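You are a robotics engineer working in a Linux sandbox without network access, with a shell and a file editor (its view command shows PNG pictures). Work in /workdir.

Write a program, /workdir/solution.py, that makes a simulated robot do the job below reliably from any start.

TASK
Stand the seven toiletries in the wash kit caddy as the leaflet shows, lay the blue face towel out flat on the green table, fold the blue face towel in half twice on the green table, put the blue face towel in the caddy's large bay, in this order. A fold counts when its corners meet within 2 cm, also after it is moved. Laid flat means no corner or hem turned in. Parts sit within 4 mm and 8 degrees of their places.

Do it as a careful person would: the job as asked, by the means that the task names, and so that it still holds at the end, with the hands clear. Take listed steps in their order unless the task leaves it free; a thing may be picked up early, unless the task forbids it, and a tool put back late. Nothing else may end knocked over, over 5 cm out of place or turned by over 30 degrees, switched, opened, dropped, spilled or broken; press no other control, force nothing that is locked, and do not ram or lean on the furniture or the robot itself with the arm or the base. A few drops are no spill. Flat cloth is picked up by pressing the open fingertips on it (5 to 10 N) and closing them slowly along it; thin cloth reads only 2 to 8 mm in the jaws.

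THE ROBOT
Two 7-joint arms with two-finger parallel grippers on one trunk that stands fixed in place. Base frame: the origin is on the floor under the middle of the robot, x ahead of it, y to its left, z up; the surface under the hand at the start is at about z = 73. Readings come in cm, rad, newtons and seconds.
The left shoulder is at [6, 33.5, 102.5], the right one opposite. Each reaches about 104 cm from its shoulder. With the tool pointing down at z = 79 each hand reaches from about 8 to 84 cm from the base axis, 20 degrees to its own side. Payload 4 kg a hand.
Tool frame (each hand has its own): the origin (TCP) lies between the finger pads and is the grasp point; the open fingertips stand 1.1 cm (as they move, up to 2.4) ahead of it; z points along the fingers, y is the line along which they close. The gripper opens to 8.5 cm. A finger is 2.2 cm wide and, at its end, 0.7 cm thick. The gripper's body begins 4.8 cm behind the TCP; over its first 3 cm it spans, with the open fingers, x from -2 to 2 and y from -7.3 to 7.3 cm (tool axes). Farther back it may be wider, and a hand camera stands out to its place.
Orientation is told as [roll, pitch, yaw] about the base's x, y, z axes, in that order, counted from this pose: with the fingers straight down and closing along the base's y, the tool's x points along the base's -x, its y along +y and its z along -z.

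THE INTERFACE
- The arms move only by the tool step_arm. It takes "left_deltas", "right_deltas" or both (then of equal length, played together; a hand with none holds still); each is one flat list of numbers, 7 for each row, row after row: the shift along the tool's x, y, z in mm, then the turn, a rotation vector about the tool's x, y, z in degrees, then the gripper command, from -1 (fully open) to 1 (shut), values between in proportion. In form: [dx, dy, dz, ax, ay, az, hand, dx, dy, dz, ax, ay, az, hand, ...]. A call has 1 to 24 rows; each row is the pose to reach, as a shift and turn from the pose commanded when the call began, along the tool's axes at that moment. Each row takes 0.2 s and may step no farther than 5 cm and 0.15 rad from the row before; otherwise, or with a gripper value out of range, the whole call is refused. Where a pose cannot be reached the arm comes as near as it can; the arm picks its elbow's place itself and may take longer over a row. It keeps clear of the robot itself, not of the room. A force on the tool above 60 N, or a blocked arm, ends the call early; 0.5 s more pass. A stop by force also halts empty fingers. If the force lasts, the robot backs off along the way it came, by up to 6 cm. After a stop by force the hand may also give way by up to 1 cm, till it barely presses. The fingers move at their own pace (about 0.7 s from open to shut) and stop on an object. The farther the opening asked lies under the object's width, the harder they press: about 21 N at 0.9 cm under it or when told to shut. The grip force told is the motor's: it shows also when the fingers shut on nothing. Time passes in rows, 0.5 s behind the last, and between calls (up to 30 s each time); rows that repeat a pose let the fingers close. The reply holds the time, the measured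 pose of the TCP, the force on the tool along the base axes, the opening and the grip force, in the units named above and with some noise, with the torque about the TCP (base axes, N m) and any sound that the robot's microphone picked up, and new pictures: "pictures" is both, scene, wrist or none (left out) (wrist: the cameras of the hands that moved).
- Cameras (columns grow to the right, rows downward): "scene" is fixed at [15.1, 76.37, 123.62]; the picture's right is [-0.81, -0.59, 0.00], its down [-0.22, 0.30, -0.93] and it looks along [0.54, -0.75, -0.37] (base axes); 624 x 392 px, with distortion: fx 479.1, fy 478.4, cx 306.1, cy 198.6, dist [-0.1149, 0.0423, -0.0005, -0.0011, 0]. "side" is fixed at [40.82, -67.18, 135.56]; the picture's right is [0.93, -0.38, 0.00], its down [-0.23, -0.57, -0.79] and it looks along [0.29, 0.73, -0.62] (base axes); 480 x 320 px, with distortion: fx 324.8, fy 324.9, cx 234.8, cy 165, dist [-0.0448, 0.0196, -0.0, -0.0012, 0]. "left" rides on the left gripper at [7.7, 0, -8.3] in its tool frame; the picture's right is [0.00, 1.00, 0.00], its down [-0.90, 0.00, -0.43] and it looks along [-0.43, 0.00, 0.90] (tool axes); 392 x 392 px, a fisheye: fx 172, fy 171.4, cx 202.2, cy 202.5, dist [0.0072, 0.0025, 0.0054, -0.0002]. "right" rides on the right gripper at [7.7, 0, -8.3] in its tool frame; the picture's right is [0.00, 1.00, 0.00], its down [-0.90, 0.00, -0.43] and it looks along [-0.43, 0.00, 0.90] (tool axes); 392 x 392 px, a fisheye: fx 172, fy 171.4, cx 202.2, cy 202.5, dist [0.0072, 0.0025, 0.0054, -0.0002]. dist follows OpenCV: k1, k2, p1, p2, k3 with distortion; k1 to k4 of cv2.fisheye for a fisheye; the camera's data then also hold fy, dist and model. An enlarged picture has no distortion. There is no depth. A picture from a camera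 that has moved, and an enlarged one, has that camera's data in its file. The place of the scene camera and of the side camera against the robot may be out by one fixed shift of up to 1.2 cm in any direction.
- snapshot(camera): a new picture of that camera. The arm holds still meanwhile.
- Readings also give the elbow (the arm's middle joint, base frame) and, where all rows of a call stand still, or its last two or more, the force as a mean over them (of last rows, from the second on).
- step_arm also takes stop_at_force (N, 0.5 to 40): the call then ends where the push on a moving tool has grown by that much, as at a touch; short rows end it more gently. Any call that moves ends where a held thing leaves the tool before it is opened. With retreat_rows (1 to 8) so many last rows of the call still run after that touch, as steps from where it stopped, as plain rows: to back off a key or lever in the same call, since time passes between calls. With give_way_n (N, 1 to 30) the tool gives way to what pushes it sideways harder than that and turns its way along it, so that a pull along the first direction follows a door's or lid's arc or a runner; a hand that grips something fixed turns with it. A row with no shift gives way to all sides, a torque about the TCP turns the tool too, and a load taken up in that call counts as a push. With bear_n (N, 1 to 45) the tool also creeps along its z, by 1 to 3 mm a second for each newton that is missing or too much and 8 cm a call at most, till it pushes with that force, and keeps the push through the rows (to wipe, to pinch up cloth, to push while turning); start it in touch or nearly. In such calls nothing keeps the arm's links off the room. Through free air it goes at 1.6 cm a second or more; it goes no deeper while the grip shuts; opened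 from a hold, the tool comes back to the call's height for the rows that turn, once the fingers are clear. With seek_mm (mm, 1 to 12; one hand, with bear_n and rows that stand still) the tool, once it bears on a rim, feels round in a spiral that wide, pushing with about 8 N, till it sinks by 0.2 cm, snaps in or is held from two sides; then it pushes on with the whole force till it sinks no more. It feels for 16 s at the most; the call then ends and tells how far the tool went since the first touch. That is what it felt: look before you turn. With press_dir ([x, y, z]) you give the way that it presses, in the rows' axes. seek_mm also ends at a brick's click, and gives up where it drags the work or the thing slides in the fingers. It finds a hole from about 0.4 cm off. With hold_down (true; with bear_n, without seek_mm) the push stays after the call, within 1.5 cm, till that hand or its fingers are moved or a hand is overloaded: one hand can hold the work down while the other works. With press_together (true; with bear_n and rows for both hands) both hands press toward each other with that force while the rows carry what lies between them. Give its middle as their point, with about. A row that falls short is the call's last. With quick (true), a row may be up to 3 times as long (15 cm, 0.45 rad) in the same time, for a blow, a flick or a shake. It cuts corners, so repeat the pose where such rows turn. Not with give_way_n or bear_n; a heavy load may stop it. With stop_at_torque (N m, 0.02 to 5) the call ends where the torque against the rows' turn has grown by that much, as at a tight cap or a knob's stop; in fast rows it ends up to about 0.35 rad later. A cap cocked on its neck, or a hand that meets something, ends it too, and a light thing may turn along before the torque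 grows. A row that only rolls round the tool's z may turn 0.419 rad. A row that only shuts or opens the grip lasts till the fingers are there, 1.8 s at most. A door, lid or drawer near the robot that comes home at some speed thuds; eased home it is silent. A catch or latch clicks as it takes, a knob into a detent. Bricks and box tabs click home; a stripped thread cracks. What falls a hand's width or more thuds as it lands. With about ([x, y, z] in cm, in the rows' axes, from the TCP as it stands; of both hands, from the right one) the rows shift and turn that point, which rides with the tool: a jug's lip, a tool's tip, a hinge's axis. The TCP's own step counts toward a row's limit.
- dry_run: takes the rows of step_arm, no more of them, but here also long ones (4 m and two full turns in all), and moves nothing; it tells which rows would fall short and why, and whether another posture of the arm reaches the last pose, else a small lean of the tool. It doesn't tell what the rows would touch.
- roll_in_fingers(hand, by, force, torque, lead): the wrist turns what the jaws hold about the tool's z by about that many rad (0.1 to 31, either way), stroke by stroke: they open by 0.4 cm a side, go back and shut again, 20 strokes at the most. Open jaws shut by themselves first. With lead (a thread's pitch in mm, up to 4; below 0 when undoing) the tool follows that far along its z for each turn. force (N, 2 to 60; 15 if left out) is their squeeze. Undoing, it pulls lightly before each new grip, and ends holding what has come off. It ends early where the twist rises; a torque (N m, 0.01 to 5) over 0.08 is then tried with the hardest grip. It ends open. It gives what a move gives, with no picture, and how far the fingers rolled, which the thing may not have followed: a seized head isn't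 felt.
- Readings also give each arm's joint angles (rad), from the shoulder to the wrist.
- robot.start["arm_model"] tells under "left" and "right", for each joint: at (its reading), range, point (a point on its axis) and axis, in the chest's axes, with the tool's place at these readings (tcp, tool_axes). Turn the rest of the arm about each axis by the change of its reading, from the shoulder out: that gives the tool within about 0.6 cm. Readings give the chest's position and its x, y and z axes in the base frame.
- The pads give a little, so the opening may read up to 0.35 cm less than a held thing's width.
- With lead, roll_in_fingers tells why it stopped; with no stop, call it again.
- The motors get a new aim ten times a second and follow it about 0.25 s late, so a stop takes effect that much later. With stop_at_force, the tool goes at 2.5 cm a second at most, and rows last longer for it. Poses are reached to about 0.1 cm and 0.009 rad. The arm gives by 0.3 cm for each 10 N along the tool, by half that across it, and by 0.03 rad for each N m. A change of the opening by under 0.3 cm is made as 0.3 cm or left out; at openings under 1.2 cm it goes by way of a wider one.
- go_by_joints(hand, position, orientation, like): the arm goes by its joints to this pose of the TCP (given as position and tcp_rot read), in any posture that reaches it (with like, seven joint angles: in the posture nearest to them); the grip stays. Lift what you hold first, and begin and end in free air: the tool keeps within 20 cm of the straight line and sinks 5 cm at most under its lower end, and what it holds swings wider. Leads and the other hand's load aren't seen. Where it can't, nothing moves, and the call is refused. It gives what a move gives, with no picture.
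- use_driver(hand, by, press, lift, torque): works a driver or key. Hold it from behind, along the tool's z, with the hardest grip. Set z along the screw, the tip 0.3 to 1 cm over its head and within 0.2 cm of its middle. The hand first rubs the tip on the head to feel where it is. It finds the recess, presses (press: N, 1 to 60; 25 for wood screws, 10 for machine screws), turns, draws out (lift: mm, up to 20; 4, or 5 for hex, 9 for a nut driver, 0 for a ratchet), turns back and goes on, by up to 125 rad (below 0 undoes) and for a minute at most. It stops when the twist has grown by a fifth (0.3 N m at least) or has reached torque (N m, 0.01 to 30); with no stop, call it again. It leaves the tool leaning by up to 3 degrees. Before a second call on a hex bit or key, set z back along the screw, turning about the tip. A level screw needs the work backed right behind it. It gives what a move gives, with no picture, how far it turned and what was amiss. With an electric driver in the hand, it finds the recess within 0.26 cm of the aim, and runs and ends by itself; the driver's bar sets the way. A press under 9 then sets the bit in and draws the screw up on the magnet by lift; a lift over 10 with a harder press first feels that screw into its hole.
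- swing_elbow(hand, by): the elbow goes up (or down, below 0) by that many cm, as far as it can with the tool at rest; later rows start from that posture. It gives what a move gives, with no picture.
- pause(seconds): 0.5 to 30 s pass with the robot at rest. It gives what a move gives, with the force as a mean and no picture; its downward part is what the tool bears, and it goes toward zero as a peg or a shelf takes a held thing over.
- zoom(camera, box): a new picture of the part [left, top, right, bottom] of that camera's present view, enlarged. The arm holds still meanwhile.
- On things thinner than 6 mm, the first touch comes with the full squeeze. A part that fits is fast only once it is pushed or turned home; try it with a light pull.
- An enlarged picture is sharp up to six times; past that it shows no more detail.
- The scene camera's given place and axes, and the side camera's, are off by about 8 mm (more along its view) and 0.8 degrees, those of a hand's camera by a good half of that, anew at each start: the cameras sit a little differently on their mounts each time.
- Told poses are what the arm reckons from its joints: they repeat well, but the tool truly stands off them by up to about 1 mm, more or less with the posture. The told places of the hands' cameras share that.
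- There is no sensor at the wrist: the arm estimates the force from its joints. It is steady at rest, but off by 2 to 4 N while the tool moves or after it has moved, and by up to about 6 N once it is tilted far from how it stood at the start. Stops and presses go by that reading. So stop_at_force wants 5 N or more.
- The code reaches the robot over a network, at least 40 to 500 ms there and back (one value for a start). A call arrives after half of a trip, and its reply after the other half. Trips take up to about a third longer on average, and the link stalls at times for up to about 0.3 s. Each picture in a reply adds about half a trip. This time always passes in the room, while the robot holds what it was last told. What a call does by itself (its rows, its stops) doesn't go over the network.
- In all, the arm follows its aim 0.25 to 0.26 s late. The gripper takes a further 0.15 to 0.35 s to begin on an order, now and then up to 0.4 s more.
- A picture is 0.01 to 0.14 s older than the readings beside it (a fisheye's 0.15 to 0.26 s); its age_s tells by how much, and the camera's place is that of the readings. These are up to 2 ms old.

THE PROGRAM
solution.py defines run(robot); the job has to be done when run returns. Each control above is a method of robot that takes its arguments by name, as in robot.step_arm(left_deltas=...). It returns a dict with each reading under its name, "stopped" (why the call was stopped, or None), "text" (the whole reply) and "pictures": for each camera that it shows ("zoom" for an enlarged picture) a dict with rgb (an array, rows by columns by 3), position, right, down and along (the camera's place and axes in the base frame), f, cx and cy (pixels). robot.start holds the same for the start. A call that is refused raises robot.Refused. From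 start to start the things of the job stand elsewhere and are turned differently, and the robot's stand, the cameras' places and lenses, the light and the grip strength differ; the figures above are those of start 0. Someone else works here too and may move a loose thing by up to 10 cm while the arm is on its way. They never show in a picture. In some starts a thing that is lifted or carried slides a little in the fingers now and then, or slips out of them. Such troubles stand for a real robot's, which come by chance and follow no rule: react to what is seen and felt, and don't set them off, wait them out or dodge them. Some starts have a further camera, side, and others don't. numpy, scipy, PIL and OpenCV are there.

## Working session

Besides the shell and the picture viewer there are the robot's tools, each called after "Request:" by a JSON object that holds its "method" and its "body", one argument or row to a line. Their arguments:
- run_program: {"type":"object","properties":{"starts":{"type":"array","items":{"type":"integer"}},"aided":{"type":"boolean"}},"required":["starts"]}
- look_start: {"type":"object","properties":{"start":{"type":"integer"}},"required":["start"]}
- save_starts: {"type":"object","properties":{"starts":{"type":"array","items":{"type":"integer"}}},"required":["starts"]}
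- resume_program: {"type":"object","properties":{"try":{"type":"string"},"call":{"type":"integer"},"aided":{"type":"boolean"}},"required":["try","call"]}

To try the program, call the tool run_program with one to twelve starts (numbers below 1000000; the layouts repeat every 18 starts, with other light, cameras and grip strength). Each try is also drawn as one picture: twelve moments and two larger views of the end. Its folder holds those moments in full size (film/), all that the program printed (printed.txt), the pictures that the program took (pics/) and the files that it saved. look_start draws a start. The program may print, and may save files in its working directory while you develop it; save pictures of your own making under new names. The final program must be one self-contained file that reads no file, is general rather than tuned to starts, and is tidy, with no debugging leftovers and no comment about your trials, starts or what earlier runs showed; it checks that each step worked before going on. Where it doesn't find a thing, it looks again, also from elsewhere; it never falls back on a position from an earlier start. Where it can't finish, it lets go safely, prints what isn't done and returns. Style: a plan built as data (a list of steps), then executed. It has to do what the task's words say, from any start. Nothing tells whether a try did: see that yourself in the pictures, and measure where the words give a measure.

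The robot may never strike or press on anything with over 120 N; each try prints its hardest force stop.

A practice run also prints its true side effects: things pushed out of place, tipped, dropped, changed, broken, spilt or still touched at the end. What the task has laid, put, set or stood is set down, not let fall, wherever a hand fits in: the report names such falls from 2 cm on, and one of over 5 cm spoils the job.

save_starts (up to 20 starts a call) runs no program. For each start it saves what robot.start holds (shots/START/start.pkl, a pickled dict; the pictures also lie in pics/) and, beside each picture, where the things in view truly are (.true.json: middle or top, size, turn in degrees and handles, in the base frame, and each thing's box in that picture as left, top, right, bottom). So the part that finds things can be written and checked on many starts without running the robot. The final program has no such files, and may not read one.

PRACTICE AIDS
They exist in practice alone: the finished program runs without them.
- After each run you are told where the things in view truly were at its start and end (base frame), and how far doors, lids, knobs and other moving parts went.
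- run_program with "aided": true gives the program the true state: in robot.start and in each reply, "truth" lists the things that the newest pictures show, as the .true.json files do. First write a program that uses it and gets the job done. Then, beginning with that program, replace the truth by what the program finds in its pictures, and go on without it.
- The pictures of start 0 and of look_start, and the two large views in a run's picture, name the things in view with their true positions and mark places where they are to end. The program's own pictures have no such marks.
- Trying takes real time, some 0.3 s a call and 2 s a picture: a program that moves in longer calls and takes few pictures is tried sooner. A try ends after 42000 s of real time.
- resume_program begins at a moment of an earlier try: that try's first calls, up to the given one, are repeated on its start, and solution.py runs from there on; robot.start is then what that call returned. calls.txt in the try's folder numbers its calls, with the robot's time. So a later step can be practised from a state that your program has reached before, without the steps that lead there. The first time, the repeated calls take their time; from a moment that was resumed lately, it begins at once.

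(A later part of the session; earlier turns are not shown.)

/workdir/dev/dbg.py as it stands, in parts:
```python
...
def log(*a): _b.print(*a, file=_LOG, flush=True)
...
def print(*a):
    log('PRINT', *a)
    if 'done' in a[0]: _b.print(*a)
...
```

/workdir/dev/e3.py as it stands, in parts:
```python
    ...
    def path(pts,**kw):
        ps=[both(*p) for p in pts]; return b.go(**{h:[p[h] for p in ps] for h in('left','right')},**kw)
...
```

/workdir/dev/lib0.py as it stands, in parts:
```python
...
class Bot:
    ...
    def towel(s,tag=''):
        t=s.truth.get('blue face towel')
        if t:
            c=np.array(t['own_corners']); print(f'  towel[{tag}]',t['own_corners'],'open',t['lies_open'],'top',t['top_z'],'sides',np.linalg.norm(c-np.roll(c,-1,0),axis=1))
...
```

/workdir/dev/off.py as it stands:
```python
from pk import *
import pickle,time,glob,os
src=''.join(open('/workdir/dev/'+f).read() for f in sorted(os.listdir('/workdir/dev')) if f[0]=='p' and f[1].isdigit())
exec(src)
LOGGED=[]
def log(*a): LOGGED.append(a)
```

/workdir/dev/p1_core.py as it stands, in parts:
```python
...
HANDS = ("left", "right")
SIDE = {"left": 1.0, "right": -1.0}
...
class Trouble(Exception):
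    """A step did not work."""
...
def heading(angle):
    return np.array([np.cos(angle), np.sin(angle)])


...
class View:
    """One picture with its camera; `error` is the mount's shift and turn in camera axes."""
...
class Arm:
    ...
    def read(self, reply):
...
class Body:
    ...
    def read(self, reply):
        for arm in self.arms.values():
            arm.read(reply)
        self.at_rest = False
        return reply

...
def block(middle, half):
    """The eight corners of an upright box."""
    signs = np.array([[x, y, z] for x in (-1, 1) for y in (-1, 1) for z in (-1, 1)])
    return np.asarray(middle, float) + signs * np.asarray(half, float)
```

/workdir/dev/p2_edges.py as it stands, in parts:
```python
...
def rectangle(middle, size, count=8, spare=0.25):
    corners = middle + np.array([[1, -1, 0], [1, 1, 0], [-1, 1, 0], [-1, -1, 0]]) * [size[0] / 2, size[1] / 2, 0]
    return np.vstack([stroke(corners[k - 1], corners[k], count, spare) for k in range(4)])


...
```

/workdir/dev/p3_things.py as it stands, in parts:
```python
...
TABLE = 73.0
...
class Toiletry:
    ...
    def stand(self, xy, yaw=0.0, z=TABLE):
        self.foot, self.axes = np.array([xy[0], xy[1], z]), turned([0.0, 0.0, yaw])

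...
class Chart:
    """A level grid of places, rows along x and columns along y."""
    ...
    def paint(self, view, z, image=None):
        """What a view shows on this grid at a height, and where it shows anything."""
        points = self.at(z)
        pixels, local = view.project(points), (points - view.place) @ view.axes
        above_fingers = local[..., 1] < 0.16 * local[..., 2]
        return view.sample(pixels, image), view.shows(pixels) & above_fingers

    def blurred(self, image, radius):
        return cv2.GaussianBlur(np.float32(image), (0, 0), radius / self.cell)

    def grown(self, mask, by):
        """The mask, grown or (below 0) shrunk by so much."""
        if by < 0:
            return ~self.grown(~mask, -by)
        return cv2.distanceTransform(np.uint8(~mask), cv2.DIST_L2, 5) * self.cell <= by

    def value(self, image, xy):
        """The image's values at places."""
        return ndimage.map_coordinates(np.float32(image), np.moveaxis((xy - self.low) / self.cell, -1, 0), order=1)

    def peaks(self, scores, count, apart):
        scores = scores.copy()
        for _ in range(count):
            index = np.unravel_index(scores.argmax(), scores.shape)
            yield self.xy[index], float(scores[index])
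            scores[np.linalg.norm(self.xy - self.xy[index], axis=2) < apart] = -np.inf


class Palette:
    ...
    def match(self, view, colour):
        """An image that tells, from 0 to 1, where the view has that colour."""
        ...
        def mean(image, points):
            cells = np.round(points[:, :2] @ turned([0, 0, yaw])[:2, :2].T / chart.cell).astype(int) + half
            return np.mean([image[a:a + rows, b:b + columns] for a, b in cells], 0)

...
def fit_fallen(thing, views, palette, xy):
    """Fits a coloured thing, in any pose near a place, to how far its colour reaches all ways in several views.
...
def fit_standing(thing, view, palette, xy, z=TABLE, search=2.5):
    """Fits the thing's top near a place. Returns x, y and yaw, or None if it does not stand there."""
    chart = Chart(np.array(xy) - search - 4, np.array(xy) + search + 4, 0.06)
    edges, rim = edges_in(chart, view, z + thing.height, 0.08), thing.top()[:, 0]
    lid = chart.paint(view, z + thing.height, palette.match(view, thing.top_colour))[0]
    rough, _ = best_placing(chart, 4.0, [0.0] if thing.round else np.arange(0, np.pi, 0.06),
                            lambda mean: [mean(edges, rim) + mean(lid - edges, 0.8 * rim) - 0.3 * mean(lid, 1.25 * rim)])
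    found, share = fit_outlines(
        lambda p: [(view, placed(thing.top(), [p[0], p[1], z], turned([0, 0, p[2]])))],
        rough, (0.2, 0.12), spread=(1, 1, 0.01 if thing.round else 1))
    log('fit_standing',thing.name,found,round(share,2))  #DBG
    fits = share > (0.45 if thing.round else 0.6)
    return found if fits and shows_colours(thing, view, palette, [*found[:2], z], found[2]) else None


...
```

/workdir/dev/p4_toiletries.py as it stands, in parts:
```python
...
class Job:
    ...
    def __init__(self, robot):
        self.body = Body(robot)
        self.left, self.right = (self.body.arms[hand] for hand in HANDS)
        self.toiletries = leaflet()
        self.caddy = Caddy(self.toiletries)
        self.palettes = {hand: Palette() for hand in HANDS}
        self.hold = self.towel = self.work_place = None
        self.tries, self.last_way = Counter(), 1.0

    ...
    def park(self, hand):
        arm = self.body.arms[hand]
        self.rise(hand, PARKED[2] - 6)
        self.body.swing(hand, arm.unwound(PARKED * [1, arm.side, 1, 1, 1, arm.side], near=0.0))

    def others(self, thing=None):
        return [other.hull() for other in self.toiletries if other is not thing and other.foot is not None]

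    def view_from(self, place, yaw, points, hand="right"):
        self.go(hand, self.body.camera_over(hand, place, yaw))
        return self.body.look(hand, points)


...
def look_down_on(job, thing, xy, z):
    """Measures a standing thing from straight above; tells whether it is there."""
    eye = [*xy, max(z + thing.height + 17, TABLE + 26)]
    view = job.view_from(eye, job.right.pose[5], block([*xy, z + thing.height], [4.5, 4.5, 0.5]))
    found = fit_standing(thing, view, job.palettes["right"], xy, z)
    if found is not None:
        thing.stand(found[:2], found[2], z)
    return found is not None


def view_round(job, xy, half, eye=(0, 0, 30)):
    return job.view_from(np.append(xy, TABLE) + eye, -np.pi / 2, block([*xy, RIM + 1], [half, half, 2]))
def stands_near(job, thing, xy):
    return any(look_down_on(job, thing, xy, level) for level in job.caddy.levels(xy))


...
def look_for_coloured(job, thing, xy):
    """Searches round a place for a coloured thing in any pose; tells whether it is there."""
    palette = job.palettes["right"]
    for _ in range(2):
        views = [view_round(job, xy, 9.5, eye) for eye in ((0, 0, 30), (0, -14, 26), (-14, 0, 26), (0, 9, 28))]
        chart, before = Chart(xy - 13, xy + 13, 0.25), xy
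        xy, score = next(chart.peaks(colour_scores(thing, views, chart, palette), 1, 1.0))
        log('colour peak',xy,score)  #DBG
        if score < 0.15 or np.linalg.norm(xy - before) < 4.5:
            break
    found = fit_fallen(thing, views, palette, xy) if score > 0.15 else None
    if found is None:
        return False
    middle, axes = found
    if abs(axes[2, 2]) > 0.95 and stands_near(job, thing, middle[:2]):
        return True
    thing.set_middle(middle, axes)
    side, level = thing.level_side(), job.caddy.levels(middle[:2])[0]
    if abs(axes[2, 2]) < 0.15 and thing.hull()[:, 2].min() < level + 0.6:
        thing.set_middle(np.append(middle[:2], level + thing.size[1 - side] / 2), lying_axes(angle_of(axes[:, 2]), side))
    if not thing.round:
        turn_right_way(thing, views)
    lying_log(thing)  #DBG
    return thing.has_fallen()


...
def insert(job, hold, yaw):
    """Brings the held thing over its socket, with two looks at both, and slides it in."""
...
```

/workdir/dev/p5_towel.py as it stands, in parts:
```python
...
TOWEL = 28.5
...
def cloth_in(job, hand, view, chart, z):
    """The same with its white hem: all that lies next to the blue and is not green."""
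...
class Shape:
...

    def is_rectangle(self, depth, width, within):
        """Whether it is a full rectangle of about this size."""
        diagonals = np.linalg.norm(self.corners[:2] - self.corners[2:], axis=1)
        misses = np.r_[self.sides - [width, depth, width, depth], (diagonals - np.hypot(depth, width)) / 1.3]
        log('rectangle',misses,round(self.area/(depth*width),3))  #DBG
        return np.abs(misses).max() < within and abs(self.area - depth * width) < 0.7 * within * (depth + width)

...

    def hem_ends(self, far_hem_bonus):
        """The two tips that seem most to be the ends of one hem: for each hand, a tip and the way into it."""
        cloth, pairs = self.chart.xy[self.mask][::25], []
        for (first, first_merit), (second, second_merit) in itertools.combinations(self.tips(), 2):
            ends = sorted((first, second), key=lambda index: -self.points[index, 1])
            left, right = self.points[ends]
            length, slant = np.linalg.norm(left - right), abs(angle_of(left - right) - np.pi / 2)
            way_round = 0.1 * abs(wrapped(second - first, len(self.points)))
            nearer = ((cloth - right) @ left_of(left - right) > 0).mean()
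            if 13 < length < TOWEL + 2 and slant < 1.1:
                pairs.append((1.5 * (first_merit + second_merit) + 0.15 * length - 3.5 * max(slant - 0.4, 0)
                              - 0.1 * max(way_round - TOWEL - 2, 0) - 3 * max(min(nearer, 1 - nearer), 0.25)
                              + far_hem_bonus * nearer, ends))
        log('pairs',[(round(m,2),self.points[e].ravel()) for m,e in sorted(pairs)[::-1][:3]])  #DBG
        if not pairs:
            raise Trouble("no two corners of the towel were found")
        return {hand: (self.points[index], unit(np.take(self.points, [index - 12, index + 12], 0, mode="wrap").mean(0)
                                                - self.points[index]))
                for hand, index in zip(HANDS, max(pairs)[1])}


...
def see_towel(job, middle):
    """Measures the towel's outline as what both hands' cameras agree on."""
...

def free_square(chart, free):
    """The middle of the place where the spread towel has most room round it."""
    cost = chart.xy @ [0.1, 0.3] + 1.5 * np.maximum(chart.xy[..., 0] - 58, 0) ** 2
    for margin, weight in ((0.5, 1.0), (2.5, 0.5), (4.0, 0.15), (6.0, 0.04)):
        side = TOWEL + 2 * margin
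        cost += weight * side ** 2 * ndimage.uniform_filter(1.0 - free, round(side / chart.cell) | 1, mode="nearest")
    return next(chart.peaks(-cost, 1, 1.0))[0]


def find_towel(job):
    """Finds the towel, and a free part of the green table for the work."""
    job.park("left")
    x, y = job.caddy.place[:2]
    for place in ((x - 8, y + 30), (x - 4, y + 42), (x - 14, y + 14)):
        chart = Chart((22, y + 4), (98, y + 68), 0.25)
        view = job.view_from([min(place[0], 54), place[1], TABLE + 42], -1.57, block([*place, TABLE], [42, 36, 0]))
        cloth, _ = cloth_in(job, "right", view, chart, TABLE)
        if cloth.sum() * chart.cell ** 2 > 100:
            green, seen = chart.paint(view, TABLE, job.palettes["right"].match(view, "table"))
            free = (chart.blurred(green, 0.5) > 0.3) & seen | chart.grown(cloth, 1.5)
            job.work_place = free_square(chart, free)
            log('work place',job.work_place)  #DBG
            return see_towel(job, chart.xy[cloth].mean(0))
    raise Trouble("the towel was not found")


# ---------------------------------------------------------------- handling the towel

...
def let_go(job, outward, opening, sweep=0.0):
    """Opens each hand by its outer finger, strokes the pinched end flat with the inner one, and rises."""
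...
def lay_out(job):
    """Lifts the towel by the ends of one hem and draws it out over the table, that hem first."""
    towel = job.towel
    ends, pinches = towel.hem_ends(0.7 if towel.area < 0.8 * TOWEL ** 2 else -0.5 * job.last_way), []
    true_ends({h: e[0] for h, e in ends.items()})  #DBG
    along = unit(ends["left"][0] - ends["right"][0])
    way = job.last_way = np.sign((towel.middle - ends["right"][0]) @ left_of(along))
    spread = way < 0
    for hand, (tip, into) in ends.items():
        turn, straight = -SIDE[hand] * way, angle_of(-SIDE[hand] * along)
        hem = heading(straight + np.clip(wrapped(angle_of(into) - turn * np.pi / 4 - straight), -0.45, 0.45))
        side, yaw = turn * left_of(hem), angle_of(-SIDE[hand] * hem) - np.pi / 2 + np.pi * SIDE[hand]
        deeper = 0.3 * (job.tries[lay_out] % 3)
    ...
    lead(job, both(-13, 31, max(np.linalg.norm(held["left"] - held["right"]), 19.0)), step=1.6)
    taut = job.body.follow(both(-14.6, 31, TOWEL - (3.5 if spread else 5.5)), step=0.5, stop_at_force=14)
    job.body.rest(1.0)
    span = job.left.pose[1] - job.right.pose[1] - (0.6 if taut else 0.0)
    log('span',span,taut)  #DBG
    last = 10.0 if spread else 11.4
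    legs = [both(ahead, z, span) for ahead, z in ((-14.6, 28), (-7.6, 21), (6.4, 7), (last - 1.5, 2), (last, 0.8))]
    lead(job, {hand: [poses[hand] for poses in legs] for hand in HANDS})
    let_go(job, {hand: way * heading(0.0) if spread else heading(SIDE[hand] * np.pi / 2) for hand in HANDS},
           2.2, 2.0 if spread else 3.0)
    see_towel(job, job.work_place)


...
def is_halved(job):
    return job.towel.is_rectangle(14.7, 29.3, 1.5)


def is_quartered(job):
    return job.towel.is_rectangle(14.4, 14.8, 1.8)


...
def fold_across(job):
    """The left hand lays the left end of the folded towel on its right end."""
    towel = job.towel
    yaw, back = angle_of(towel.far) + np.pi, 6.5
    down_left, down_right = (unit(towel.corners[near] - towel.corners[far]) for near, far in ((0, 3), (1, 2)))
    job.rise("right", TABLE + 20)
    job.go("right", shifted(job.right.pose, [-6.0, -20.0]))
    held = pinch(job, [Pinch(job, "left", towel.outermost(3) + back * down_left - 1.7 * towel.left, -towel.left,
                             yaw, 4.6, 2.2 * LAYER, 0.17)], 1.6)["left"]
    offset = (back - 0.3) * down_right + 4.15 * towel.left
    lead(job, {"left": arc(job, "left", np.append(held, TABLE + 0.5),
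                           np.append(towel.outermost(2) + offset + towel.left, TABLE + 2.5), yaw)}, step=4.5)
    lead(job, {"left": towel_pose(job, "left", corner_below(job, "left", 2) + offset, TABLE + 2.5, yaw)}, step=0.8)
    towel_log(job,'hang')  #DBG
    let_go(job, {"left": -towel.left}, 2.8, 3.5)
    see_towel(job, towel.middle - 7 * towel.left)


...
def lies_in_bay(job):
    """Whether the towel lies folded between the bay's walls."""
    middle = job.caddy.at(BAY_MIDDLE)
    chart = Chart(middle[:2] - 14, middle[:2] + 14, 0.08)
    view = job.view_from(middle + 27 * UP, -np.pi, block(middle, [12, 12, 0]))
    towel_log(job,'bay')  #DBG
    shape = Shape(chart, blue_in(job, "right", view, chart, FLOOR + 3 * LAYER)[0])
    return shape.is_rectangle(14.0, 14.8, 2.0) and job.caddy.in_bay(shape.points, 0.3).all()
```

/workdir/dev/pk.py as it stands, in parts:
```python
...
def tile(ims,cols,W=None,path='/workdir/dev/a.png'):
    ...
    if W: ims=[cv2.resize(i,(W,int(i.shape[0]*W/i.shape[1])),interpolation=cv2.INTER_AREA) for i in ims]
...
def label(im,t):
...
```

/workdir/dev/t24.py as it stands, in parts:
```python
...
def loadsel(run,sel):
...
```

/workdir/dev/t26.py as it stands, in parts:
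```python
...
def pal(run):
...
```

```bash
cd /workdir; grep -E "(PRINT|ENDS|STOP|work place|hover)" runs/015_start238/log.txt | awk '/work place/{f=1} f' | cut -c1-330 | head -9; grep -E "press_on|go<press" runs/015_start245/log.txt | sed -n 5,14p | cut -c1-260; cd dev; python3 - <<'EOF'
from t24 import *
ims=[]
for run,cnt in (('015_start245',2),('015_start238',2),('015_start243',2),('015_start235',2)):
    D=loadsel('/workdir/runs/'+run,lambda d:'watch_from' in d['by'] and d['cam']=='right')[:cnt]
    for d in D:
        v=View(d['pic'],d['err'][d['cam']]); t=d['truth']['blue face towel']; c=np.array(t['own_corners']); m=c[:,:2].mean(0); R=22
        ch=Chart(m-R,m+R,R/190); im=ch.paint(v,73.4)[0].astype(np.uint8).copy()
        for i,p in enumerate(c):
            q=((p[:2]-ch.low)/ch.cell)[::-1].astype(int); cv2.circle(im,tuple(map(int,q)),4,[(255,0,0),(255,255,0),(0,0,0),(255,0,255)][i],2)
        ims.append(label(im[::-1,::-1],f"{run[-3:]} #{d['n']}"))
tile(ims,4)
EOF
```

```text
work place [58.75  3.32]
ENDS {'left': (3, 0.12), 'right': (2, 0.23)}
hover left 0.937110709262608 0.9954
hover right 0.9756648526542766 0.9739
PRINT lay the towel out flat: the check failed
ENDS {'left': (0, 0.23), 'right': (1, 0.31)}
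hover left 0.9234008421896932 0.9974
hover right 0.9230306674684305 0.9978
#656 1126s step press_on<pinch<lay_out<attempt<execute L[45.3  16.47 78.8 ][  3   0 -94] F[1 0 4] w4.11 g1 q[ 0.5  0.6  0.1  2.  -0.1  0.5 -1.8] R[47.01 -8.5  78.01][-3  0 90] F[-1  0  2] w4.32 g0 q[ 0.8  0.7  0.3  1.8 -0.3  0.6 -1.8] STOP stopped in row 3 (left hand): the force on the tool changed by as much as was asked; the c
#827 1117s step press_on<pinch<lay_out<attempt<execute L[71.78 10.23 78.48][   6    0 -159] F[0 0 2] w5.0 g0 q[ 0.2  1.2 -0.2  0.8  0.1  1.2 -0.7] R[70.22 -9.73 78.45][ -6   0 149] F[0 0 1] w5.04 g0 q[ 0.5  1.1  0.4  0.9 -0.5  1.1 -0.6]
#828 1118s step press_on<pinch<lay_out<attempt<execute L[71.83 10.2  75.64][   6    0 -159] F[-1  0  1] w5.0 g0 q[ 0.2  1.2 -0.2  0.8  0.1  1.1 -0.7] R[70.07 -9.83 75.59][ -6   0 150] F[-2  1  1] w5.04 g0 q[ 0.5  1.1  0.4  0.9 -0.5  1.1 -0.6]
#829 1120s step press_on<pinch<lay_out<attempt<execute L[71.92 10.14 75.48][   6    1 -159] F[-1  1  6] w5.04 g1 q[ 0.2  1.2 -0.2  0.8  0.1  1.1 -0.7] R[70.09 -9.79 75.37][ -6   0 150] F[-2  1  5] w5.08 g0 q[ 0.5  1.1  0.4  0.9 -0.5  1.1 -0.6]
#848 1153s step go<press_on<pinch<lay_out<attempt<execute L[42.41 16.24 84.62][   3    0 -115] F[0 0 1] w4.25 g0 q[ 0.5  0.5  0.   2.  -0.   0.6 -1.6]
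#849 1156s step go<press_on<pinch<lay_out<attempt<execute R[43.8  -9.24 84.72][-3  0 91] F[2 1 3] w4.25 g0 q[ 1.   0.6  0.7  1.9 -0.5  0.8 -1.7]
#851 1157s zoom still_there<press_on<pinch<lay_out<attempt<execute
#852 1157s zoom still_there<press_on<pinch<lay_out<attempt<execute
#853 1159s step press_on<pinch<lay_out<attempt<execute L[42.49 16.02 79.26][   2    0 -115] F[-4  1 19] w4.36 g3 q[ 0.4  0.6  0.   2.  -0.   0.5 -1.6] R[43.79 -9.29 78.59][-3  0 91] F[ 1  0 -1] w4.25 g0 q[ 1.   0.7  0.6  1.9 -0.6  0.6 -1.6]
#854 1160s step press_on<pinch<lay_out<attempt<execute L[42.46 15.97 79.25][   3    0 -115] F[-1  0  4] w4.25 g0 q[ 0.4  0.6  0.   2.  -0.   0.5 -1.6] R[43.78 -9.26 78.25][-3  0 91] F[-1  1  0] w4.25 g0 q[ 1.   0.7  0.6  1.9 -0.6  0.6 -1.6] STOP stopped in row
#871 1206s step go<press_on<pinch<lay_out<attempt<execute L[42.53 16.14 84.61][   3    0 -115] F[-1  0  0] w4.25 g0 q[ 0.4  0.5  0.   2.   0.   0.6 -1.6]
```

View /workdir/dev/a.png

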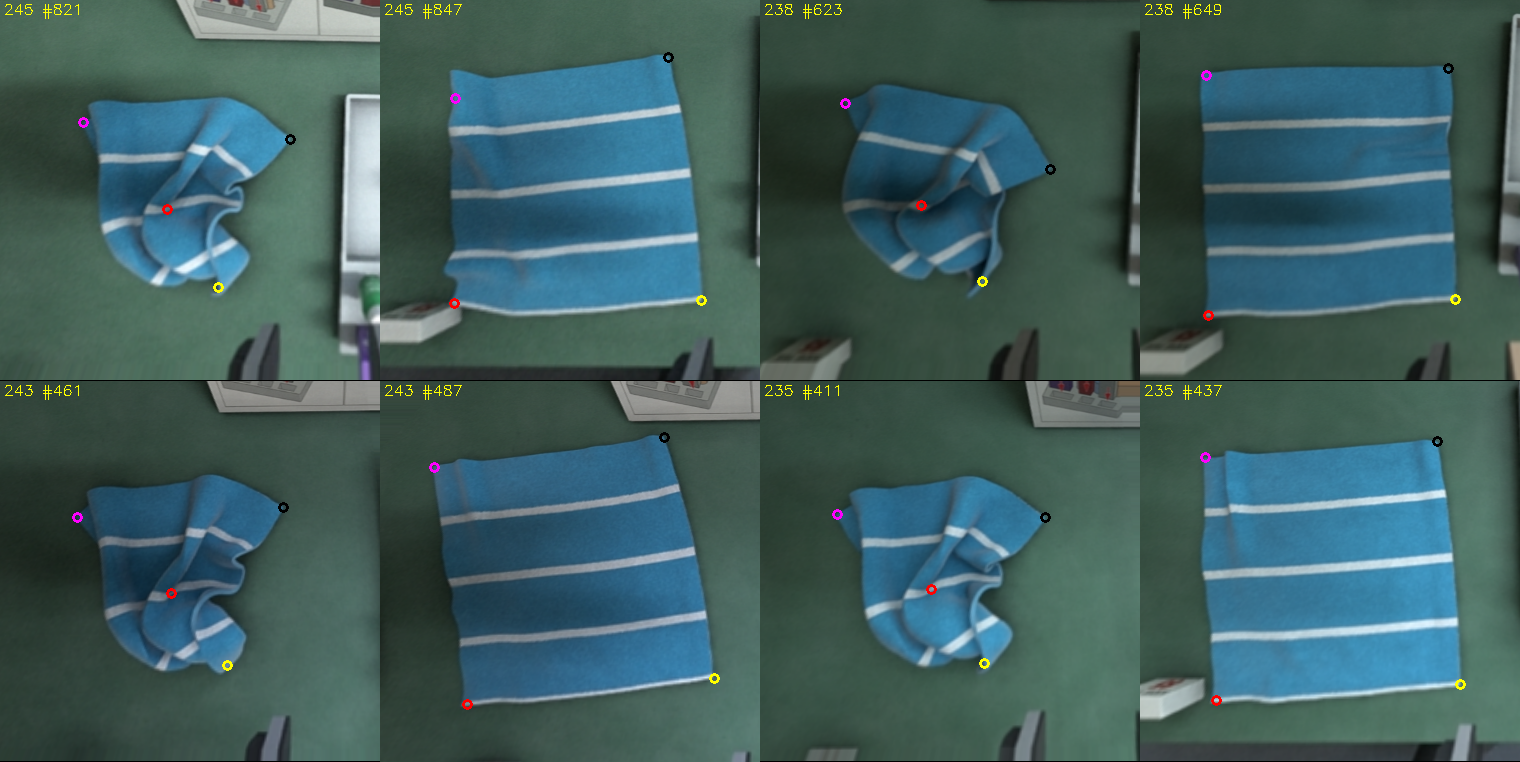

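```bash
cd /workdir && grep -E "^#(83[0-9]|840) " runs/015_start245/log.txt | sed -E 's/ q\[[^]]*\]//g' | cut -c1-200; python3 - <<'EOF'
import glob,re,numpy as np,pickle
def nums(s): return np.array([float(x) for x in re.findall(r'-?\d+\.?\d*',s)])
for r in sorted(glob.glob('/workdir/runs/01[345]_start*')):
    wp=None;n=0;span=None;out=''
    for l in open(r+'/log.txt'):
        if l.startswith('work place') and wp is None: wp=nums(l)
        if l.startswith('span'): span=nums(l)[0]
        if l.startswith('GRIPS'): g=nums(l)
        if l.startswith('ENDS'): e=nums(l)
        if l.startswith('TOWEL  lay_out') and n<1:
            m=re.search(r'c2 \[(.*?)\] d0 \[(.*?)\] d1 \[(.*?)\] d3 \[(.*?)\] top (\S+) open (\S+)',l); c2,d0,d1,d3=[nums(m[i])[:2] for i in (1,2,3,4)]
            C=np.array([d0,d1,0*d1,d3])+c2-wp-np.array([[-14.1,14.4],[-14.1,-14.4],[14.1,-14.4],[14.1,14.4]]); n+=1
            print(r[-3:],'L%2d'%(int(r[-3:])%18),wp,'span %.1f'%span,g,' | '.join('%4.1f %4.1f'%tuple(c) for c in C),m[6])
EOF
```

```text
#830 1122s step pinch<lay_out<attempt<execute L[72.35  9.18 75.76][   6    1 -159] F[-1  2  7] w0.72 g29 R[70.72 -8.85 75.61][ -6   0 150] F[-1  0 10] w0.72 g10
#831 1123s step take_up<pinch<lay_out<attempt<execute L[72.14  9.22 76.08][   6    0 -159] F[-1 -1  0] w0.68 g28 R[70.62 -8.92 75.84][ -6   0 150] F[0 2 1] w0.59 g6
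#832 1124s step lead<lay_out<attempt<execute L[72.19  9.23 84.06][   6    0 -159] F[0 0 0] w0.68 g28 R[70.6  -8.96 83.8 ][ -6   0 150] F[ 0  0 -1] w0.59 g6
#833 1129s step lead<lay_out<attempt<execute L[ 41.57   9.96 106.4 ][   0    9 -180] F[1 0 0] w0.52 g22 R[ 41.64  -8.91 106.47][  0   8 180] F[2 0 0] w0.59 g6
#834 1131s step lay_out<attempt<execute L[ 40.3   10.38 106.47][  1   9 180] F[-1 -5  0] w0.52 g23 R[ 40.28  -9.5  106.55][  -1    9 -179] F[1 6 1] w0.65 g6 STOP stopped in row 6 (left hand): the forc
#836 1138s step lead<lay_out<attempt<execute L[65.93 10.32 76.31][  0   9 180] F[-2 -4  1] w0.52 g23 R[66.07 -9.33 76.22][   0    8 -180] F[-1  5  1] w0.59 g6
#837 1139s step let_go<lay_out<attempt<execute L[66.   11.5  76.12][  -1    8 -180] F[ 0 -1  0] w2.23 g0 R[ 66.08 -10.54  76.16][  0   9 180] F[-1  2  0] w2.23 g0
#838 1141s step let_go<lay_out<attempt<execute L[65.96 14.55 76.13][  -1    8 -180] F[ 0 -1  0] w2.23 g0 R[ 66.06 -13.56  76.16][  0   9 180] F[2 0 0] w2.23 g0
#839 1142s step let_go<lay_out<attempt<execute L[66.02 14.58 83.08][  -1    8 -180] F[ 0  0 -1] w2.23 g0 R[ 66.03 -13.55  83.24][  0   9 180] F[0 1 0] w2.23 g0
#840 1144s step rise<go<watch_from<see_towel<lay_out<attempt<execute L[65.94 14.65 93.01][   0    0 -180] F[0 2 0] w2.23 g0
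198 L 0 [66.25 12.62] span 21.9 [0.72 0.61] -0.4  1.9 |  2.5  2.5 |  2.2  6.6 | -1.0  5.3 0.98
199 L 1 [49.75  4.32] span 22.5 [0.69 0.6 ] -0.0  0.5 |  0.3  0.7 | -0.6 -0.1 |  0.4 -0.5 0.99
200 L 2 [55.5  13.79] span 22.5 [0.52 0.64]  1.1  0.3 | -0.6  0.6 | -0.7 -1.0 |  1.3 -2.0 1.0
201 L 3 [56.75  1.01] span 22.4 [1.12 0.53]  1.6  0.5 | -1.2  1.1 | -1.3 -2.0 |  1.7 -2.9 1.0
202 L 4 [60.75  4.66] span 22.7 [0.81 0.44] -0.3 -0.7 |  1.5 -0.4 |  1.2  1.8 | -0.9  1.2 1.0
203 L 5 [55.75  3.  ] span 22.0 [0.79 0.41]  4.6  0.4 |  0.4  2.0 |  0.7  2.2 | -1.5  1.9 0.92
204 L 6 [60.75 -1.49] span 22.5 [0.96 0.69]  1.9 -0.1 | -0.7  0.5 | -0.8 -2.1 |  2.2 -3.1 1.0
206 L 8 [56.75  3.83] span 22.6 [0.72 0.56]  6.7  8.2 |  9.0  8.4 |  8.6 13.7 | -0.4 -0.6 0.84
207 L 9 [57.   14.75] span 22.2 [0.76 0.68]  1.7  3.1 | -0.8  3.6 | -1.3 -0.3 |  1.1 -0.8 0.98
208 L10 [50.75 13.42] span 19.4 [0.51 0.61]  4.3  1.0 |  0.8  3.2 |  0.9  4.5 | -0.9  2.4 0.88
209 L11 [62.5  -0.07] span 19.1 [0.72 0.49]  5.6  0.3 |  1.7  3.3 |  1.8  5.8 | -2.2  3.0 0.86
216 L 0 [58.5  11.13] span 19.3 [0.84 0.49]  0.3  0.7 |  1.3  2.8 |  1.7  4.6 | -1.2  2.9 0.92
217 L 1 [50.5   4.55] span 20.6 [0.84 0.4 ] -0.5  1.0 |  1.0  1.5 |  0.9  3.7 | -0.7  2.2 0.99
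218 L 2 [55.5  14.05] span 22.3 [0.5  0.47] -0.6  0.5 |  1.1  1.0 |  1.1  3.7 | -1.6 -0.7 0.98
219 L 3 [56.75  1.35] span 21.9 [0.72 0.44]  1.0  0.0 | -0.7  0.7 | -0.8 -1.3 |  0.9 -2.3 1.0
220 L 4 [58.5   2.87] span 22.5 [0.76 0.59]  0.8  0.4 | -0.0  0.9 | -0.6 -1.1 |  0.8 -1.8 0.99
221 L 5 [55.5   3.18] span 22.3 [0.73 0.59]  2.8  1.0 |  0.9  1.4 | -1.3 -2.2 |  2.7 -3.5 0.97
222 L 6 [59.5   1.32] span 22.5 [0.61 0.61]  2.6  0.2 | -0.0  0.7 | -0.3 -2.0 |  2.9 -2.9 1.0
223 L 7 [50.25  7.36] span 22.8 [1.01 0.65] -0.3  0.1 |  1.2  0.6 |  1.4  2.8 | -0.6  2.3 1.0
224 L 8 [56.25  3.19] span 22.6 [0.72 0.56]  0.8  1.8 |  1.8  2.2 |  1.7  4.9 | -0.7  3.8 0.98
225 L 9 [57.   14.72] span 21.6 [0.7 0.7] -0.9  1.8 |  2.7  2.5 |  2.4  7.5 | -1.4  5.6 0.99
226 L10 [50.5  13.51] span 19.0 [0.53 0.4 ]  1.3  2.6 |  0.9  3.2 |  1.1  3.0 | -0.3 -1.9 0.97
227 L11 [59.25 14.31] span 19.2 [0.8  0.44] -1.0  1.9 |  1.0  2.1 |  0.9  5.6 | -1.6  1.2 0.97
234 L 0 [58.5  10.66] span 21.7 [0.67 0.41]  2.1  1.7 |  3.7  2.2 | -1.2 -0.8 | -0.1 -1.3 0.86
235 L 1 [49.5   4.62] span 20.6 [0.8  0.44] -0.4  1.5 |  1.4  2.0 |  1.3  4.7 | -0.5  2.8 0.99
236 L 2 [48.25  9.54] span 22.7 [1.08 0.68]  1.4  1.5 | -1.2  2.0 | -1.1  0.3 |  0.0 -0.0 0.98
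237 L 3 [56.75  1.24] span 22.6 [1.04 0.48]  0.5  0.8 | -0.7  1.2 | -1.1 -0.4 |  0.4 -0.7 1.0
238 L 4 [58.75  3.32] span 22.6 [0.75 0.6 ] -0.3  0.6 |  1.6  0.8 |  0.1  1.6 | -0.7  0.9 0.98
239 L 5 [55.25  2.78] span 22.5 [0.67 0.39]  3.7  1.7 | -0.0  2.3 | -0.9 -2.1 |  2.1 -3.4 0.98
240 L 6 [58.5  -2.79] span 22.6 [0.77 0.64]  1.8  0.3 | -0.5  0.8 | -0.6 -1.4 |  1.9 -2.6 1.0
241 L 7 [52.5  19.91] span 22.3 [0.52 0.44]  0.8 -0.0 | -0.7  0.2 | -0.7 -1.1 |  0.8 -1.9 1.0
242 L 8 [56.25  3.54] span 22.5 [0.68 0.6 ]  0.5  2.2 |  2.5  2.6 |  2.4  5.8 |  0.3  4.5 0.99
243 L 9 [56.75 14.83] span 21.5 [0.85 0.45]  1.7  4.0 |  4.8  4.2 |  4.4 10.0 |  1.0  7.8 0.98
244 L10 [50.5  13.56] span 19.6 [0.55 0.59]  0.7  2.8 |  1.3  3.1 |  1.5  4.6 |  0.1  3.8 0.99
245 L11 [55.    0.48] span 19.3 [0.68 0.59]  1.7  2.6 |  2.0  2.8 |  1.9  6.7 | -2.8  2.5 0.92
```

```bash
cd /workdir && for d in runs/01[45]_start*; do grep -A3 -E "^TOWEL  fold_away" $d/log.txt | grep rectangle | head -1; done | tr '\n' ';' | sed 's/rectangle//g'; echo; for d in runs/01[45]_start*; do grep -A3 -E "^BAYPOS" $d/log.txt | grep rectangle | head -1; done | tr '\n' ';' | sed 's/rectangle//g'; python3 - <<'EOF'
import sys; sys.path.insert(0,'/workdir/dev')
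from t24 import *
d=loadsel('/workdir/runs/015_start245',lambda d:'find_towel' in d['by'])[0]
for k,t in d['truth'].items():
    if not k.endswith(('box','bottle')): print(k,{a:b for a,b in t.items() if a in('centre','size','yaw','top')})
EOF
```

```text
 [-0.29  0.02 -0.85  0.47 -0.16 -0.45] 1.01; [-0.17  0.03 -0.34 -0.16 -0.3  -0.1 ] 1.0; [-0.25 -0.68 -0.53  0.27 -0.09 -0.59] 1.009; [-0.34 -0.3  -1.08  0.39 -0.09 -0.87] 1.004; [-0.2  -0.75  0.44 -0.83 -0.01 -0.36] 1.01; [ 0.49 -1.05 -0.21 -1.   -0.31 -0.19] 0.938; [-0.43 -0.36  0.43 -0.31 -0.15 -0.08] 1.005; [-0.33  0.35 -0.93  0.13 -0.32 -0.38] 0.994; [-0.2   0.19 -0.06 -0.22 -0.09 -0.1 ] 1.007; [-0.25  0.15 -0.91  0.17 -0.35 -0.34] 1.005; [-0.36  0.08 -0.21 -0.26 -0.33 -0.13] 0.99; [-0.31  0.21 -0.02 -0.51 -0.17 -0.16] 1.004; [-0.18 -0.39  0.53 -0.61 -0.01 -0.09] 1.022; [-0.24 -0.04 -0.96  0.14 -0.35 -0.45] 0.999; [-0.11  0.08 -0.53  0.42  0.11 -0.38] 1.022; [-0.26 -0.06 -1.34  0.25 -0.34 -0.69] 1.001; [-0.32  0.18 -0.08 -0.32 -0.21 -0.11] 1.005; [-0.11 -0.27 -0.71  0.32 -0.01 -0.53] 1.004; [-0.41  0.26 -1.13  0.36 -0.39 -0.45] 1.001; [-0.31  0.42 -0.36 -0.04 -0.2  -0.13] 1.005; [-0.43  0.04 -0.55 -0.17 -0.19 -0.53] 0.993;
 [-1.35 -0.85 -0.16 -0.26 -0.79 -0.66] 0.941; [-1.08 -1.   -0.09 -0.19 -0.75 -0.54] 0.957; [-1.84 -1.1   0.27 -0.05 -0.66 -0.89] 0.949; [-1.01 -0.36 -0.7  -0.28 -0.77 -0.52] 0.951; [-0.35 -5.2  -0.68  0.19 -0.24 -3.4 ] 0.794; [-1.08 -0.61 -0.69 -0.41 -0.76 -0.77] 0.956; [-1.13 -1.06 -0.77 -0.39 -0.43 -1.41] 0.859; [-2.18 -0.85 -0.15 -0.26 -0.93 -1.  ] 0.927; [-1.13 -0.61 -0.16 -0.47 -0.64 -0.65] 0.956; [-1.51 -1.03 -0.01 -0.27 -0.81 -0.75] 0.932; [-1.34 -1.    0.2  -0.16 -0.81 -0.47] 0.956; [-1.27 -1.52 -1.    0.3  -0.78 -1.16] 0.923; [-0.58 -0.86 -0.08 -0.38 -0.5  -0.52] 0.967; [-1.32 -0.8  -0.39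 -0.51 -0.71 -0.95] 0.931; [-0.93 -1.19 -0.4  -0.19 -0.62 -0.87] 0.952;wash kit caddy {'centre': [61.2, -27.8, 74.2], 'size': [19.8, 28.2, 2.4], 'yaw': -91.0}
blue face towel {'centre': [63.6, 0.5, 74.8]}
green table {'top': [69.7, 22.0, 73.0], 'size': [136.0, 68.0], 'yaw': -90.0}
caddy's large bay {'top': [66.0, -27.9, 73.4], 'size': [18.6, 17.4], 'yaw': -91.0}
red plug {'centre': [49.2, -52.2, 73.5], 'size': [1.1, 1.1, 4.2], 'yaw': 0.0}
orange plug {'centre': [44.6, -52.2, 73.5], 'size': [1.1, 1.1, 4.2], 'yaw': 0.0}
price block {'centre': [41.2, 20.0, 75.0], 'size': [5.6, 2.2, 4.0], 'yaw': -90.0}
green plug {'centre': [40.2, -52.1, 73.6], 'size': [1.5, 1.2, 4.5], 'yaw': 0.0}
blue plug {'centre': [53.7, -63.5, 73.6], 'size': [1.5, 1.2, 4.5], 'yaw': 0.0}
yellow t-shirt {'centre': [56.9, 43.0, 75.2]}
red dish {'centre': [42.9, 77.0, 73.7], 'size': [11.0, 7.5, 1.4], 'yaw': -90.0}
folded yellow t-shirt {'centre': [61.2, 76.9, 78.2], 'size': [18.9, 22.9, 2.1], 'yaw': -90.0}
red lead {'centre': [49.2, -65.4, 73.3]}
green lead {'centre': [40.2, -65.4, 73.3]}
wash kit leaflet {'centre': [91.7, -22.0, 86.3], 'size': [42.0, 19.3, 26.5], 'yaw': -91.0}
```

```bash
cd /workdir/dev && cp p5_towel.py old_p5_v15.txt && cp p4_toiletries.py old_p4_v15.txt && python3 - <<'EOF'
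import re
def sub(f,a,b,n=1):
    s=open(f).read(); assert s.count(a)>=1,(f,a); open(f,'w').write(s.replace(a,b,n))
sub('p3_things.py','mean(lid - edges, 0.8 * rim)','mean(lid - edges, 0.6 * rim)')
sub('p4_toiletries.py','''    found = fit_standing(thing, view, job.palettes["right"], xy, z)
    if found is not None:
        thing.stand(found[:2], found[2], z)
    return found is not None
''','''    found = fit_standing(thing, view, job.palettes["right"], xy, z)
    neighbours = [other.foot[:2] for other in job.toiletries if other.stowed and other is not thing]
    if found is None or any(np.linalg.norm(found[:2] - foot) < 2.0 for foot in neighbours):
        return False
    thing.stand(found[:2], found[2], z)
    return True
''')
sub('p4_toiletries.py','''    found = fit_fallen(thing, views, palette, xy) if score > 0.15 else None
    if found is None:
        return False
    middle, axes = found
    if abs(axes[2, 2]) > 0.95 and stands_near(job, thing, middle[:2]):
''','''    found = fit_fallen(thing, views, palette, xy) if score > 0.15 else None
    if found is None:
        return score > 0.06 and stands_near(job, thing, xy)
    middle, axes = found
    if abs(axes[2, 2]) > 0.8 and stands_near(job, thing, middle[:2]):
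''')
sub('p4_toiletries.py','self.hold = self.towel = self.work_place = None','self.hold = self.towel = self.table_top = None')
s=open('p5_towel.py').read()
a=s.index('def free_square'); b=s.index('# ---------------------------------------------------------------- handling the towel')
s=s[:a]+'''class TableTop:
    """The free part of the green table, and the middle of the place with most room for the spread towel."""

    def __init__(self, chart, free):
        self.chart = chart
        self.room = chart.cell * (ndimage.distance_transform_edt(free) - ndimage.distance_transform_edt(~free))
        all_round = ndimage.minimum_filter(self.room, round(TOWEL / chart.cell) | 1, mode="nearest")
        cost = 2 * np.maximum(3 - all_round, 0) ** 2 + 0.3 * np.maximum(chart.xy[..., 0] - 58, 0) ** 2 + chart.xy @ [0.05, 0.1]
        for corner in block(np.zeros(3), np.full(3, TOWEL / 2))[::2, :2]:
            cost += np.maximum((6.5 if corner[0] < 0 else 4.5) - self.room_at(chart.xy + corner), 0) ** 2
        self.work_place = next(chart.peaks(-cost, 1, 1.0))[0]

    def room_at(self, xy):
        """How far places are from the nearest thing or edge."""
        return self.chart.value(self.room, xy)


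def find_towel(job):
    """Finds the towel and, the first time, the free part of the table round it."""
    job.park("left")
    x, y = job.caddy.place[:2]
    for place in ((x - 8, y + 30), (x - 4, y + 42), (x - 14, y + 14)):
        chart = Chart((22, y + 4), (98, y + 68), 0.25)
        view = job.view_from([min(place[0], 54), place[1], TABLE + 42], -1.57, block([*place, TABLE], [42, 36, 0]))
        cloth, _ = cloth_in(job, "right", view, chart, TABLE)
        if cloth.sum() * chart.cell ** 2 > 100:
            green, seen = chart.paint(view, TABLE, job.palettes["right"].match(view, "table"))
            free = (chart.blurred(green, 0.5) > 0.3) & seen | chart.grown(cloth, 1.5)
            job.table_top = job.table_top or TableTop(chart, chart.grown(chart.grown(free, 0.6), -0.6))
            log('work place',job.table_top.work_place)  #DBG
            return see_towel(job, chart.xy[cloth].mean(0))
    raise Trouble("the towel was not found")


'''+s[b:]
s=s.replace('job.work_place','job.table_top.work_place')
open('p5_towel.py','w').write(s)
sub('p5_towel.py','def hem_ends(self, far_hem_bonus):','def hem_ends(self, table_top, far_hem_bonus):')
sub('p5_towel.py','''            if 13 < length < TOWEL + 2 and slant < 1.1:
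''','''            cramped = np.maximum(2.6 - table_top.room_at(self.points[ends]), 0).sum()
            if 16 < length < TOWEL + 2 and slant < 1.1:
''')
sub('p5_towel.py','+ far_hem_bonus * nearer, ends))','- 1.5 * cramped + far_hem_bonus * nearer, ends))')
sub('p5_towel.py','''    ends, pinches = towel.hem_ends(0.7 if towel.area < 0.8 * TOWEL ** 2 else -0.5 * job.last_way), []
''','''    far_hem_bonus, pinches = 0.7 if towel.area < 0.8 * TOWEL ** 2 else -0.5 * job.last_way, []
    ends = towel.hem_ends(job.table_top, far_hem_bonus)
''')
sub('p5_towel.py','''    let_go(job, {hand: way * heading(0.0) if spread else heading(SIDE[hand] * np.pi / 2) for hand in HANDS},
           2.2, 2.0 if spread else 3.0)
''','''    if spread:
        let_go(job, dict.fromkeys(HANDS, way * heading(0.0)), 2.2, 2.0)
    else:
        for hand in sorted(HANDS, key=lambda hand: -job.body.arms[hand].opening):
            let_go(job, {hand: heading(SIDE[hand] * np.pi / 2)}, 3.5, 3.0)
''')
sub('p5_towel.py','is_rectangle(14.7, 29.3, 1.5)','is_rectangle(14.6, 29.0, 1.9)')
sub('p5_towel.py','is_rectangle(14.4, 14.8, 1.8)','is_rectangle(14.7, 14.1, 2.2)')
sub('p5_towel.py','is_rectangle(14.0, 14.8, 2.0)','is_rectangle(13.4, 14.0, 2.4)')
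sub('p5_towel.py','(back - 0.3) * down_right + 4.15 * towel.left','(back - 0.15) * down_right + 3.9 * towel.left')
EOF
cat > t28.py <<'EOF'
from t26 import *
import types
seenL=set(); ims=[]
for run in sorted(glob.glob('/workdir/runs/01[345]_start*'))[::-1]:
    s=int(run[-3:])
    if s%18 in seenL or s in (234,): continue
    D=loadsel(run,lambda d:d['by'].startswith('find_towel') and d['kind']=='zoom')[:1]
    if not D: continue
    seenL.add(s%18); d=D[0]; v=View(d['pic'],d['err']['right']); P=pal(run); T=d['truth']; x,y=T['wash kit caddy']['centre'][:2]
    job=types.SimpleNamespace(palettes={'right':P},others=lambda:others(d,''))
    chart=Chart((22,y+4),(98,y+68),.25); cloth,_=cloth_in(job,'right',v,chart,TABLE)
    green,seen=chart.paint(v,TABLE,P.match(v,'table')); free=(chart.blurred(green,.5)>.3)&seen|chart.grown(cloth,1.5)
    top=TableTop(chart,chart.grown(chart.grown(free,.6),-.6)); w=top.work_place; b=np.array(T['price block']['centre'][:2]); tx=T['green table']['top'][0]
    g=np.abs(w-b)-14.25-[1.1,2.8]
    print(s,'L',s%18,'tx',tx,w,'block gap x,y',g,'caddy gap',round(w[1]-14.25-y-9.9,1),'front',round(w[0]-14.25-tx+34,1),'room',top.room_at(w+14.25*np.array([[-1,1],[-1,-1],[1,-1],[1,1]])))
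    im=chart.paint(v,TABLE)[0].astype(np.uint8); im[top.room<0,0]=255; im=im.copy(); q=((w-chart.low)/.25)[::-1].astype(int); cv2.rectangle(im,tuple(map(int,q-57)),tuple(map(int,q+57)),(255,255,0),1); ims.append(label(im[::-1,::-1],s))
tile(ims,6)
EOF
python3 t28.py
```

```text
Traceback (most recent call last):
  File "/workdir/dev/t28.py", line 17, in <module>
    tile(ims,6)
    ~~~~^^^^^^^
  File "/workdir/dev/pk.py", line 14, in tile
    H=max(i.shape[0] for i in ims); W=max(i.shape[1] for i in ims); o=np.zeros((-(-len(ims)//cols)*H,cols*W,3),np.uint8)
ValueError: max() iterable argument is empty
```

```bash
cd /workdir/dev && grep -B3 "^work place" ../runs/015_start241/log.txt | cut -c1-90; sed -i "s/d\['by'\].startswith('find_towel') and/d['by'].startswith(('find_towel','view_from<find_towel')) or 'find_towel<' in d['by'][:14] and/" t28.py; python3 - <<'EOF'
import sys; sys.path.insert(0,'/workdir/dev')
from t24 import *
print([(d['n'],d['by'],d['kind']) for d in loadsel('/workdir/runs/015_start241',lambda d:'find_towel' in d['by'])])
EOF
```

```text
#803 1175s step rise<go<find_towel<attempt<execute R[ 48.87 -22.76  93.06][0 0 0] F[1 0 0]
#804 1178s step go<find_towel<attempt<execute R[ 45.39   0.23 106.6 ][  0   0 -90] F[ 0 -1
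#806 1180s zoom find_towel<attempt<execute
work place [52.5  19.91]
--
#892 1324s go_b swing<park<find_towel<attempt<execute L[ 35.1   51.98 102.97][ 0  0 52] F[
#893 1328s step go<find_towel<attempt<execute R[ 45.16   0.29 106.45][  0   0 -90] F[ 0 -2
#895 1329s zoom find_towel<attempt<execute
work place [50.75  7.91]
--
#904 1355s go_b swing<park<find_towel<attempt<execute L[ 35.    51.99 103.01][ 0  0 52] F[
#905 1359s step go<find_towel<attempt<execute R[ 45.29   0.16 106.53][  0   0 -90] F[ 0 -1
#907 1360s zoom find_towel<attempt<execute
work place [50.5   7.66]
--
#916 1386s go_b swing<park<find_towel<attempt<execute L[ 35.02  51.99 102.97][ 0  0 52] F[
#917 1390s step go<find_towel<attempt<execute R[ 45.29   0.19 106.53][  0   0 -90] F[ 1 -2
#919 1391s zoom find_towel<attempt<execute
work place [50.75  7.66]
--
#928 1417s go_b swing<park<find_towel<attempt<execute L[ 34.99  52.02 102.99][ 0  0 52] F[
#929 1420s step go<find_towel<attempt<execute R[ 45.3    0.21 106.59][  0   0 -90] F[ 0 -1
#931 1421s zoom find_towel<attempt<execute
work place [50.5   7.66]
[(806, '_note<find_towel<attempt<execute', 'zoom'), (810, '_note<watch_from<see_towel<find_towel<attempt<execute', 'zoom'), (813, '_note<watch_from<see_towel<find_towel<attempt<execute', 'zoom'), (895, '_note<find_towel<attempt<execute', 'zoom'), (899, '_note<watch_from<see_towel<find_towel<attempt<execute', 'zoom'), (902, '_note<watch_from<see_towel<find_towel<attempt<execute', 'zoom'), (907, '_note<find_towel<attempt<execute', 'zoom'), (911, '_note<watch_from<see_towel<find_towel<attempt<execute', 'zoom'), (914, '_note<watch_from<see_towel<find_towel<attempt<execute', 'zoom'), (919, '_note<find_towel<attempt<execute', 'zoom'), (923, '_note<watch_from<see_towel<find_towel<attempt<execute', 'zoom'), (926, '_note<watch_from<see_towel<find_towel<attempt<execute',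 'zoom'), (931, '_note<find_towel<attempt<execute', 'zoom'), (935, '_note<watch_from<see_towel<find_towel<attempt<execute', 'zoom'), (938, '_note<watch_from<see_towel<find_towel<attempt<execute', 'zoom')]
```

```bash
cd /workdir/dev && sed -i "s/d\['by'\].startswith(('find_towel','view_from<find_towel')) or 'find_towel<' in d\['by'\]\[:14\] and/d['by'].startswith('_note<find_towel') and/" t28.py && python3 t28.py
```

```text
245 L 11 tx 69.7 [59.25 15.2 ] block gap x,y [  2.7  -12.25] caddy gap 18.8 front 9.3 room [ 6.37 11.25  9.52  8.  ]
244 L 10 tx 59.7 [52.   13.05] block gap x,y [ 5.45 -0.1 ] caddy gap 5.1 front 12.0 room [ 5.88  6.32  4.   20.5 ]
243 L 9 tx 64.7 [57.75 13.35] block gap x,y [ 6.2 -0.4] caddy gap 4.6 front 12.8 room [ 6.43  6.62  4.51 14.32]
242 L 8 tx 64.7 [57.75  3.25] block gap x,y [ 6.2 -0.3] caddy gap 5.6 front 12.8 room [ 6.49  6.37  4.75 18.11]
241 L 7 tx 59.7 [49.75 22.  ] block gap x,y [  3.2  -14.05] caddy gap 19.8 front 9.8 room [6.5  6.17 9.55 6.5 ]
240 L 6 tx 69.7 [59.25 10.4 ] block gap x,y [  2.7  -12.45] caddy gap 18.4 front 9.3 room [ 6.25 11.28  8.4   6.86]
239 L 5 tx 64.7 [56.75  2.25] block gap x,y [5.2 0.7] caddy gap 5.1 front 11.8 room [ 5.94  6.25  4.   20.01]
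238 L 4 tx 69.7 [59.25 15.7 ] block gap x,y [  2.7  -12.75] caddy gap 17.4 front 9.3 room [ 6.45 11.01  8.63  8.5 ]
237 L 3 tx 64.7 [56.75  0.9 ] block gap x,y [5.2  2.05] caddy gap 5.8 front 11.8 room [ 6.37  6.5   6.75 16.17]
236 L 2 tx 64.7 [41.25  8.25] block gap x,y [-10.3   4.7] caddy gap 0.1 front -3.7 room [ 6.5  11.   10.41  4.47]
235 L 1 tx 64.7 [53.75  3.  ] block gap x,y [2.2  4.95] caddy gap 3.8 front 8.8 room [ 6.39  7.62  4.5  17.89]
216 L 0 tx 74.7 [66.75 15.  ] block gap x,y [ 5.2  -2.05] caddy gap 7.8 front 11.8 room [ 6.52  8.43  3.5  21.62]
```

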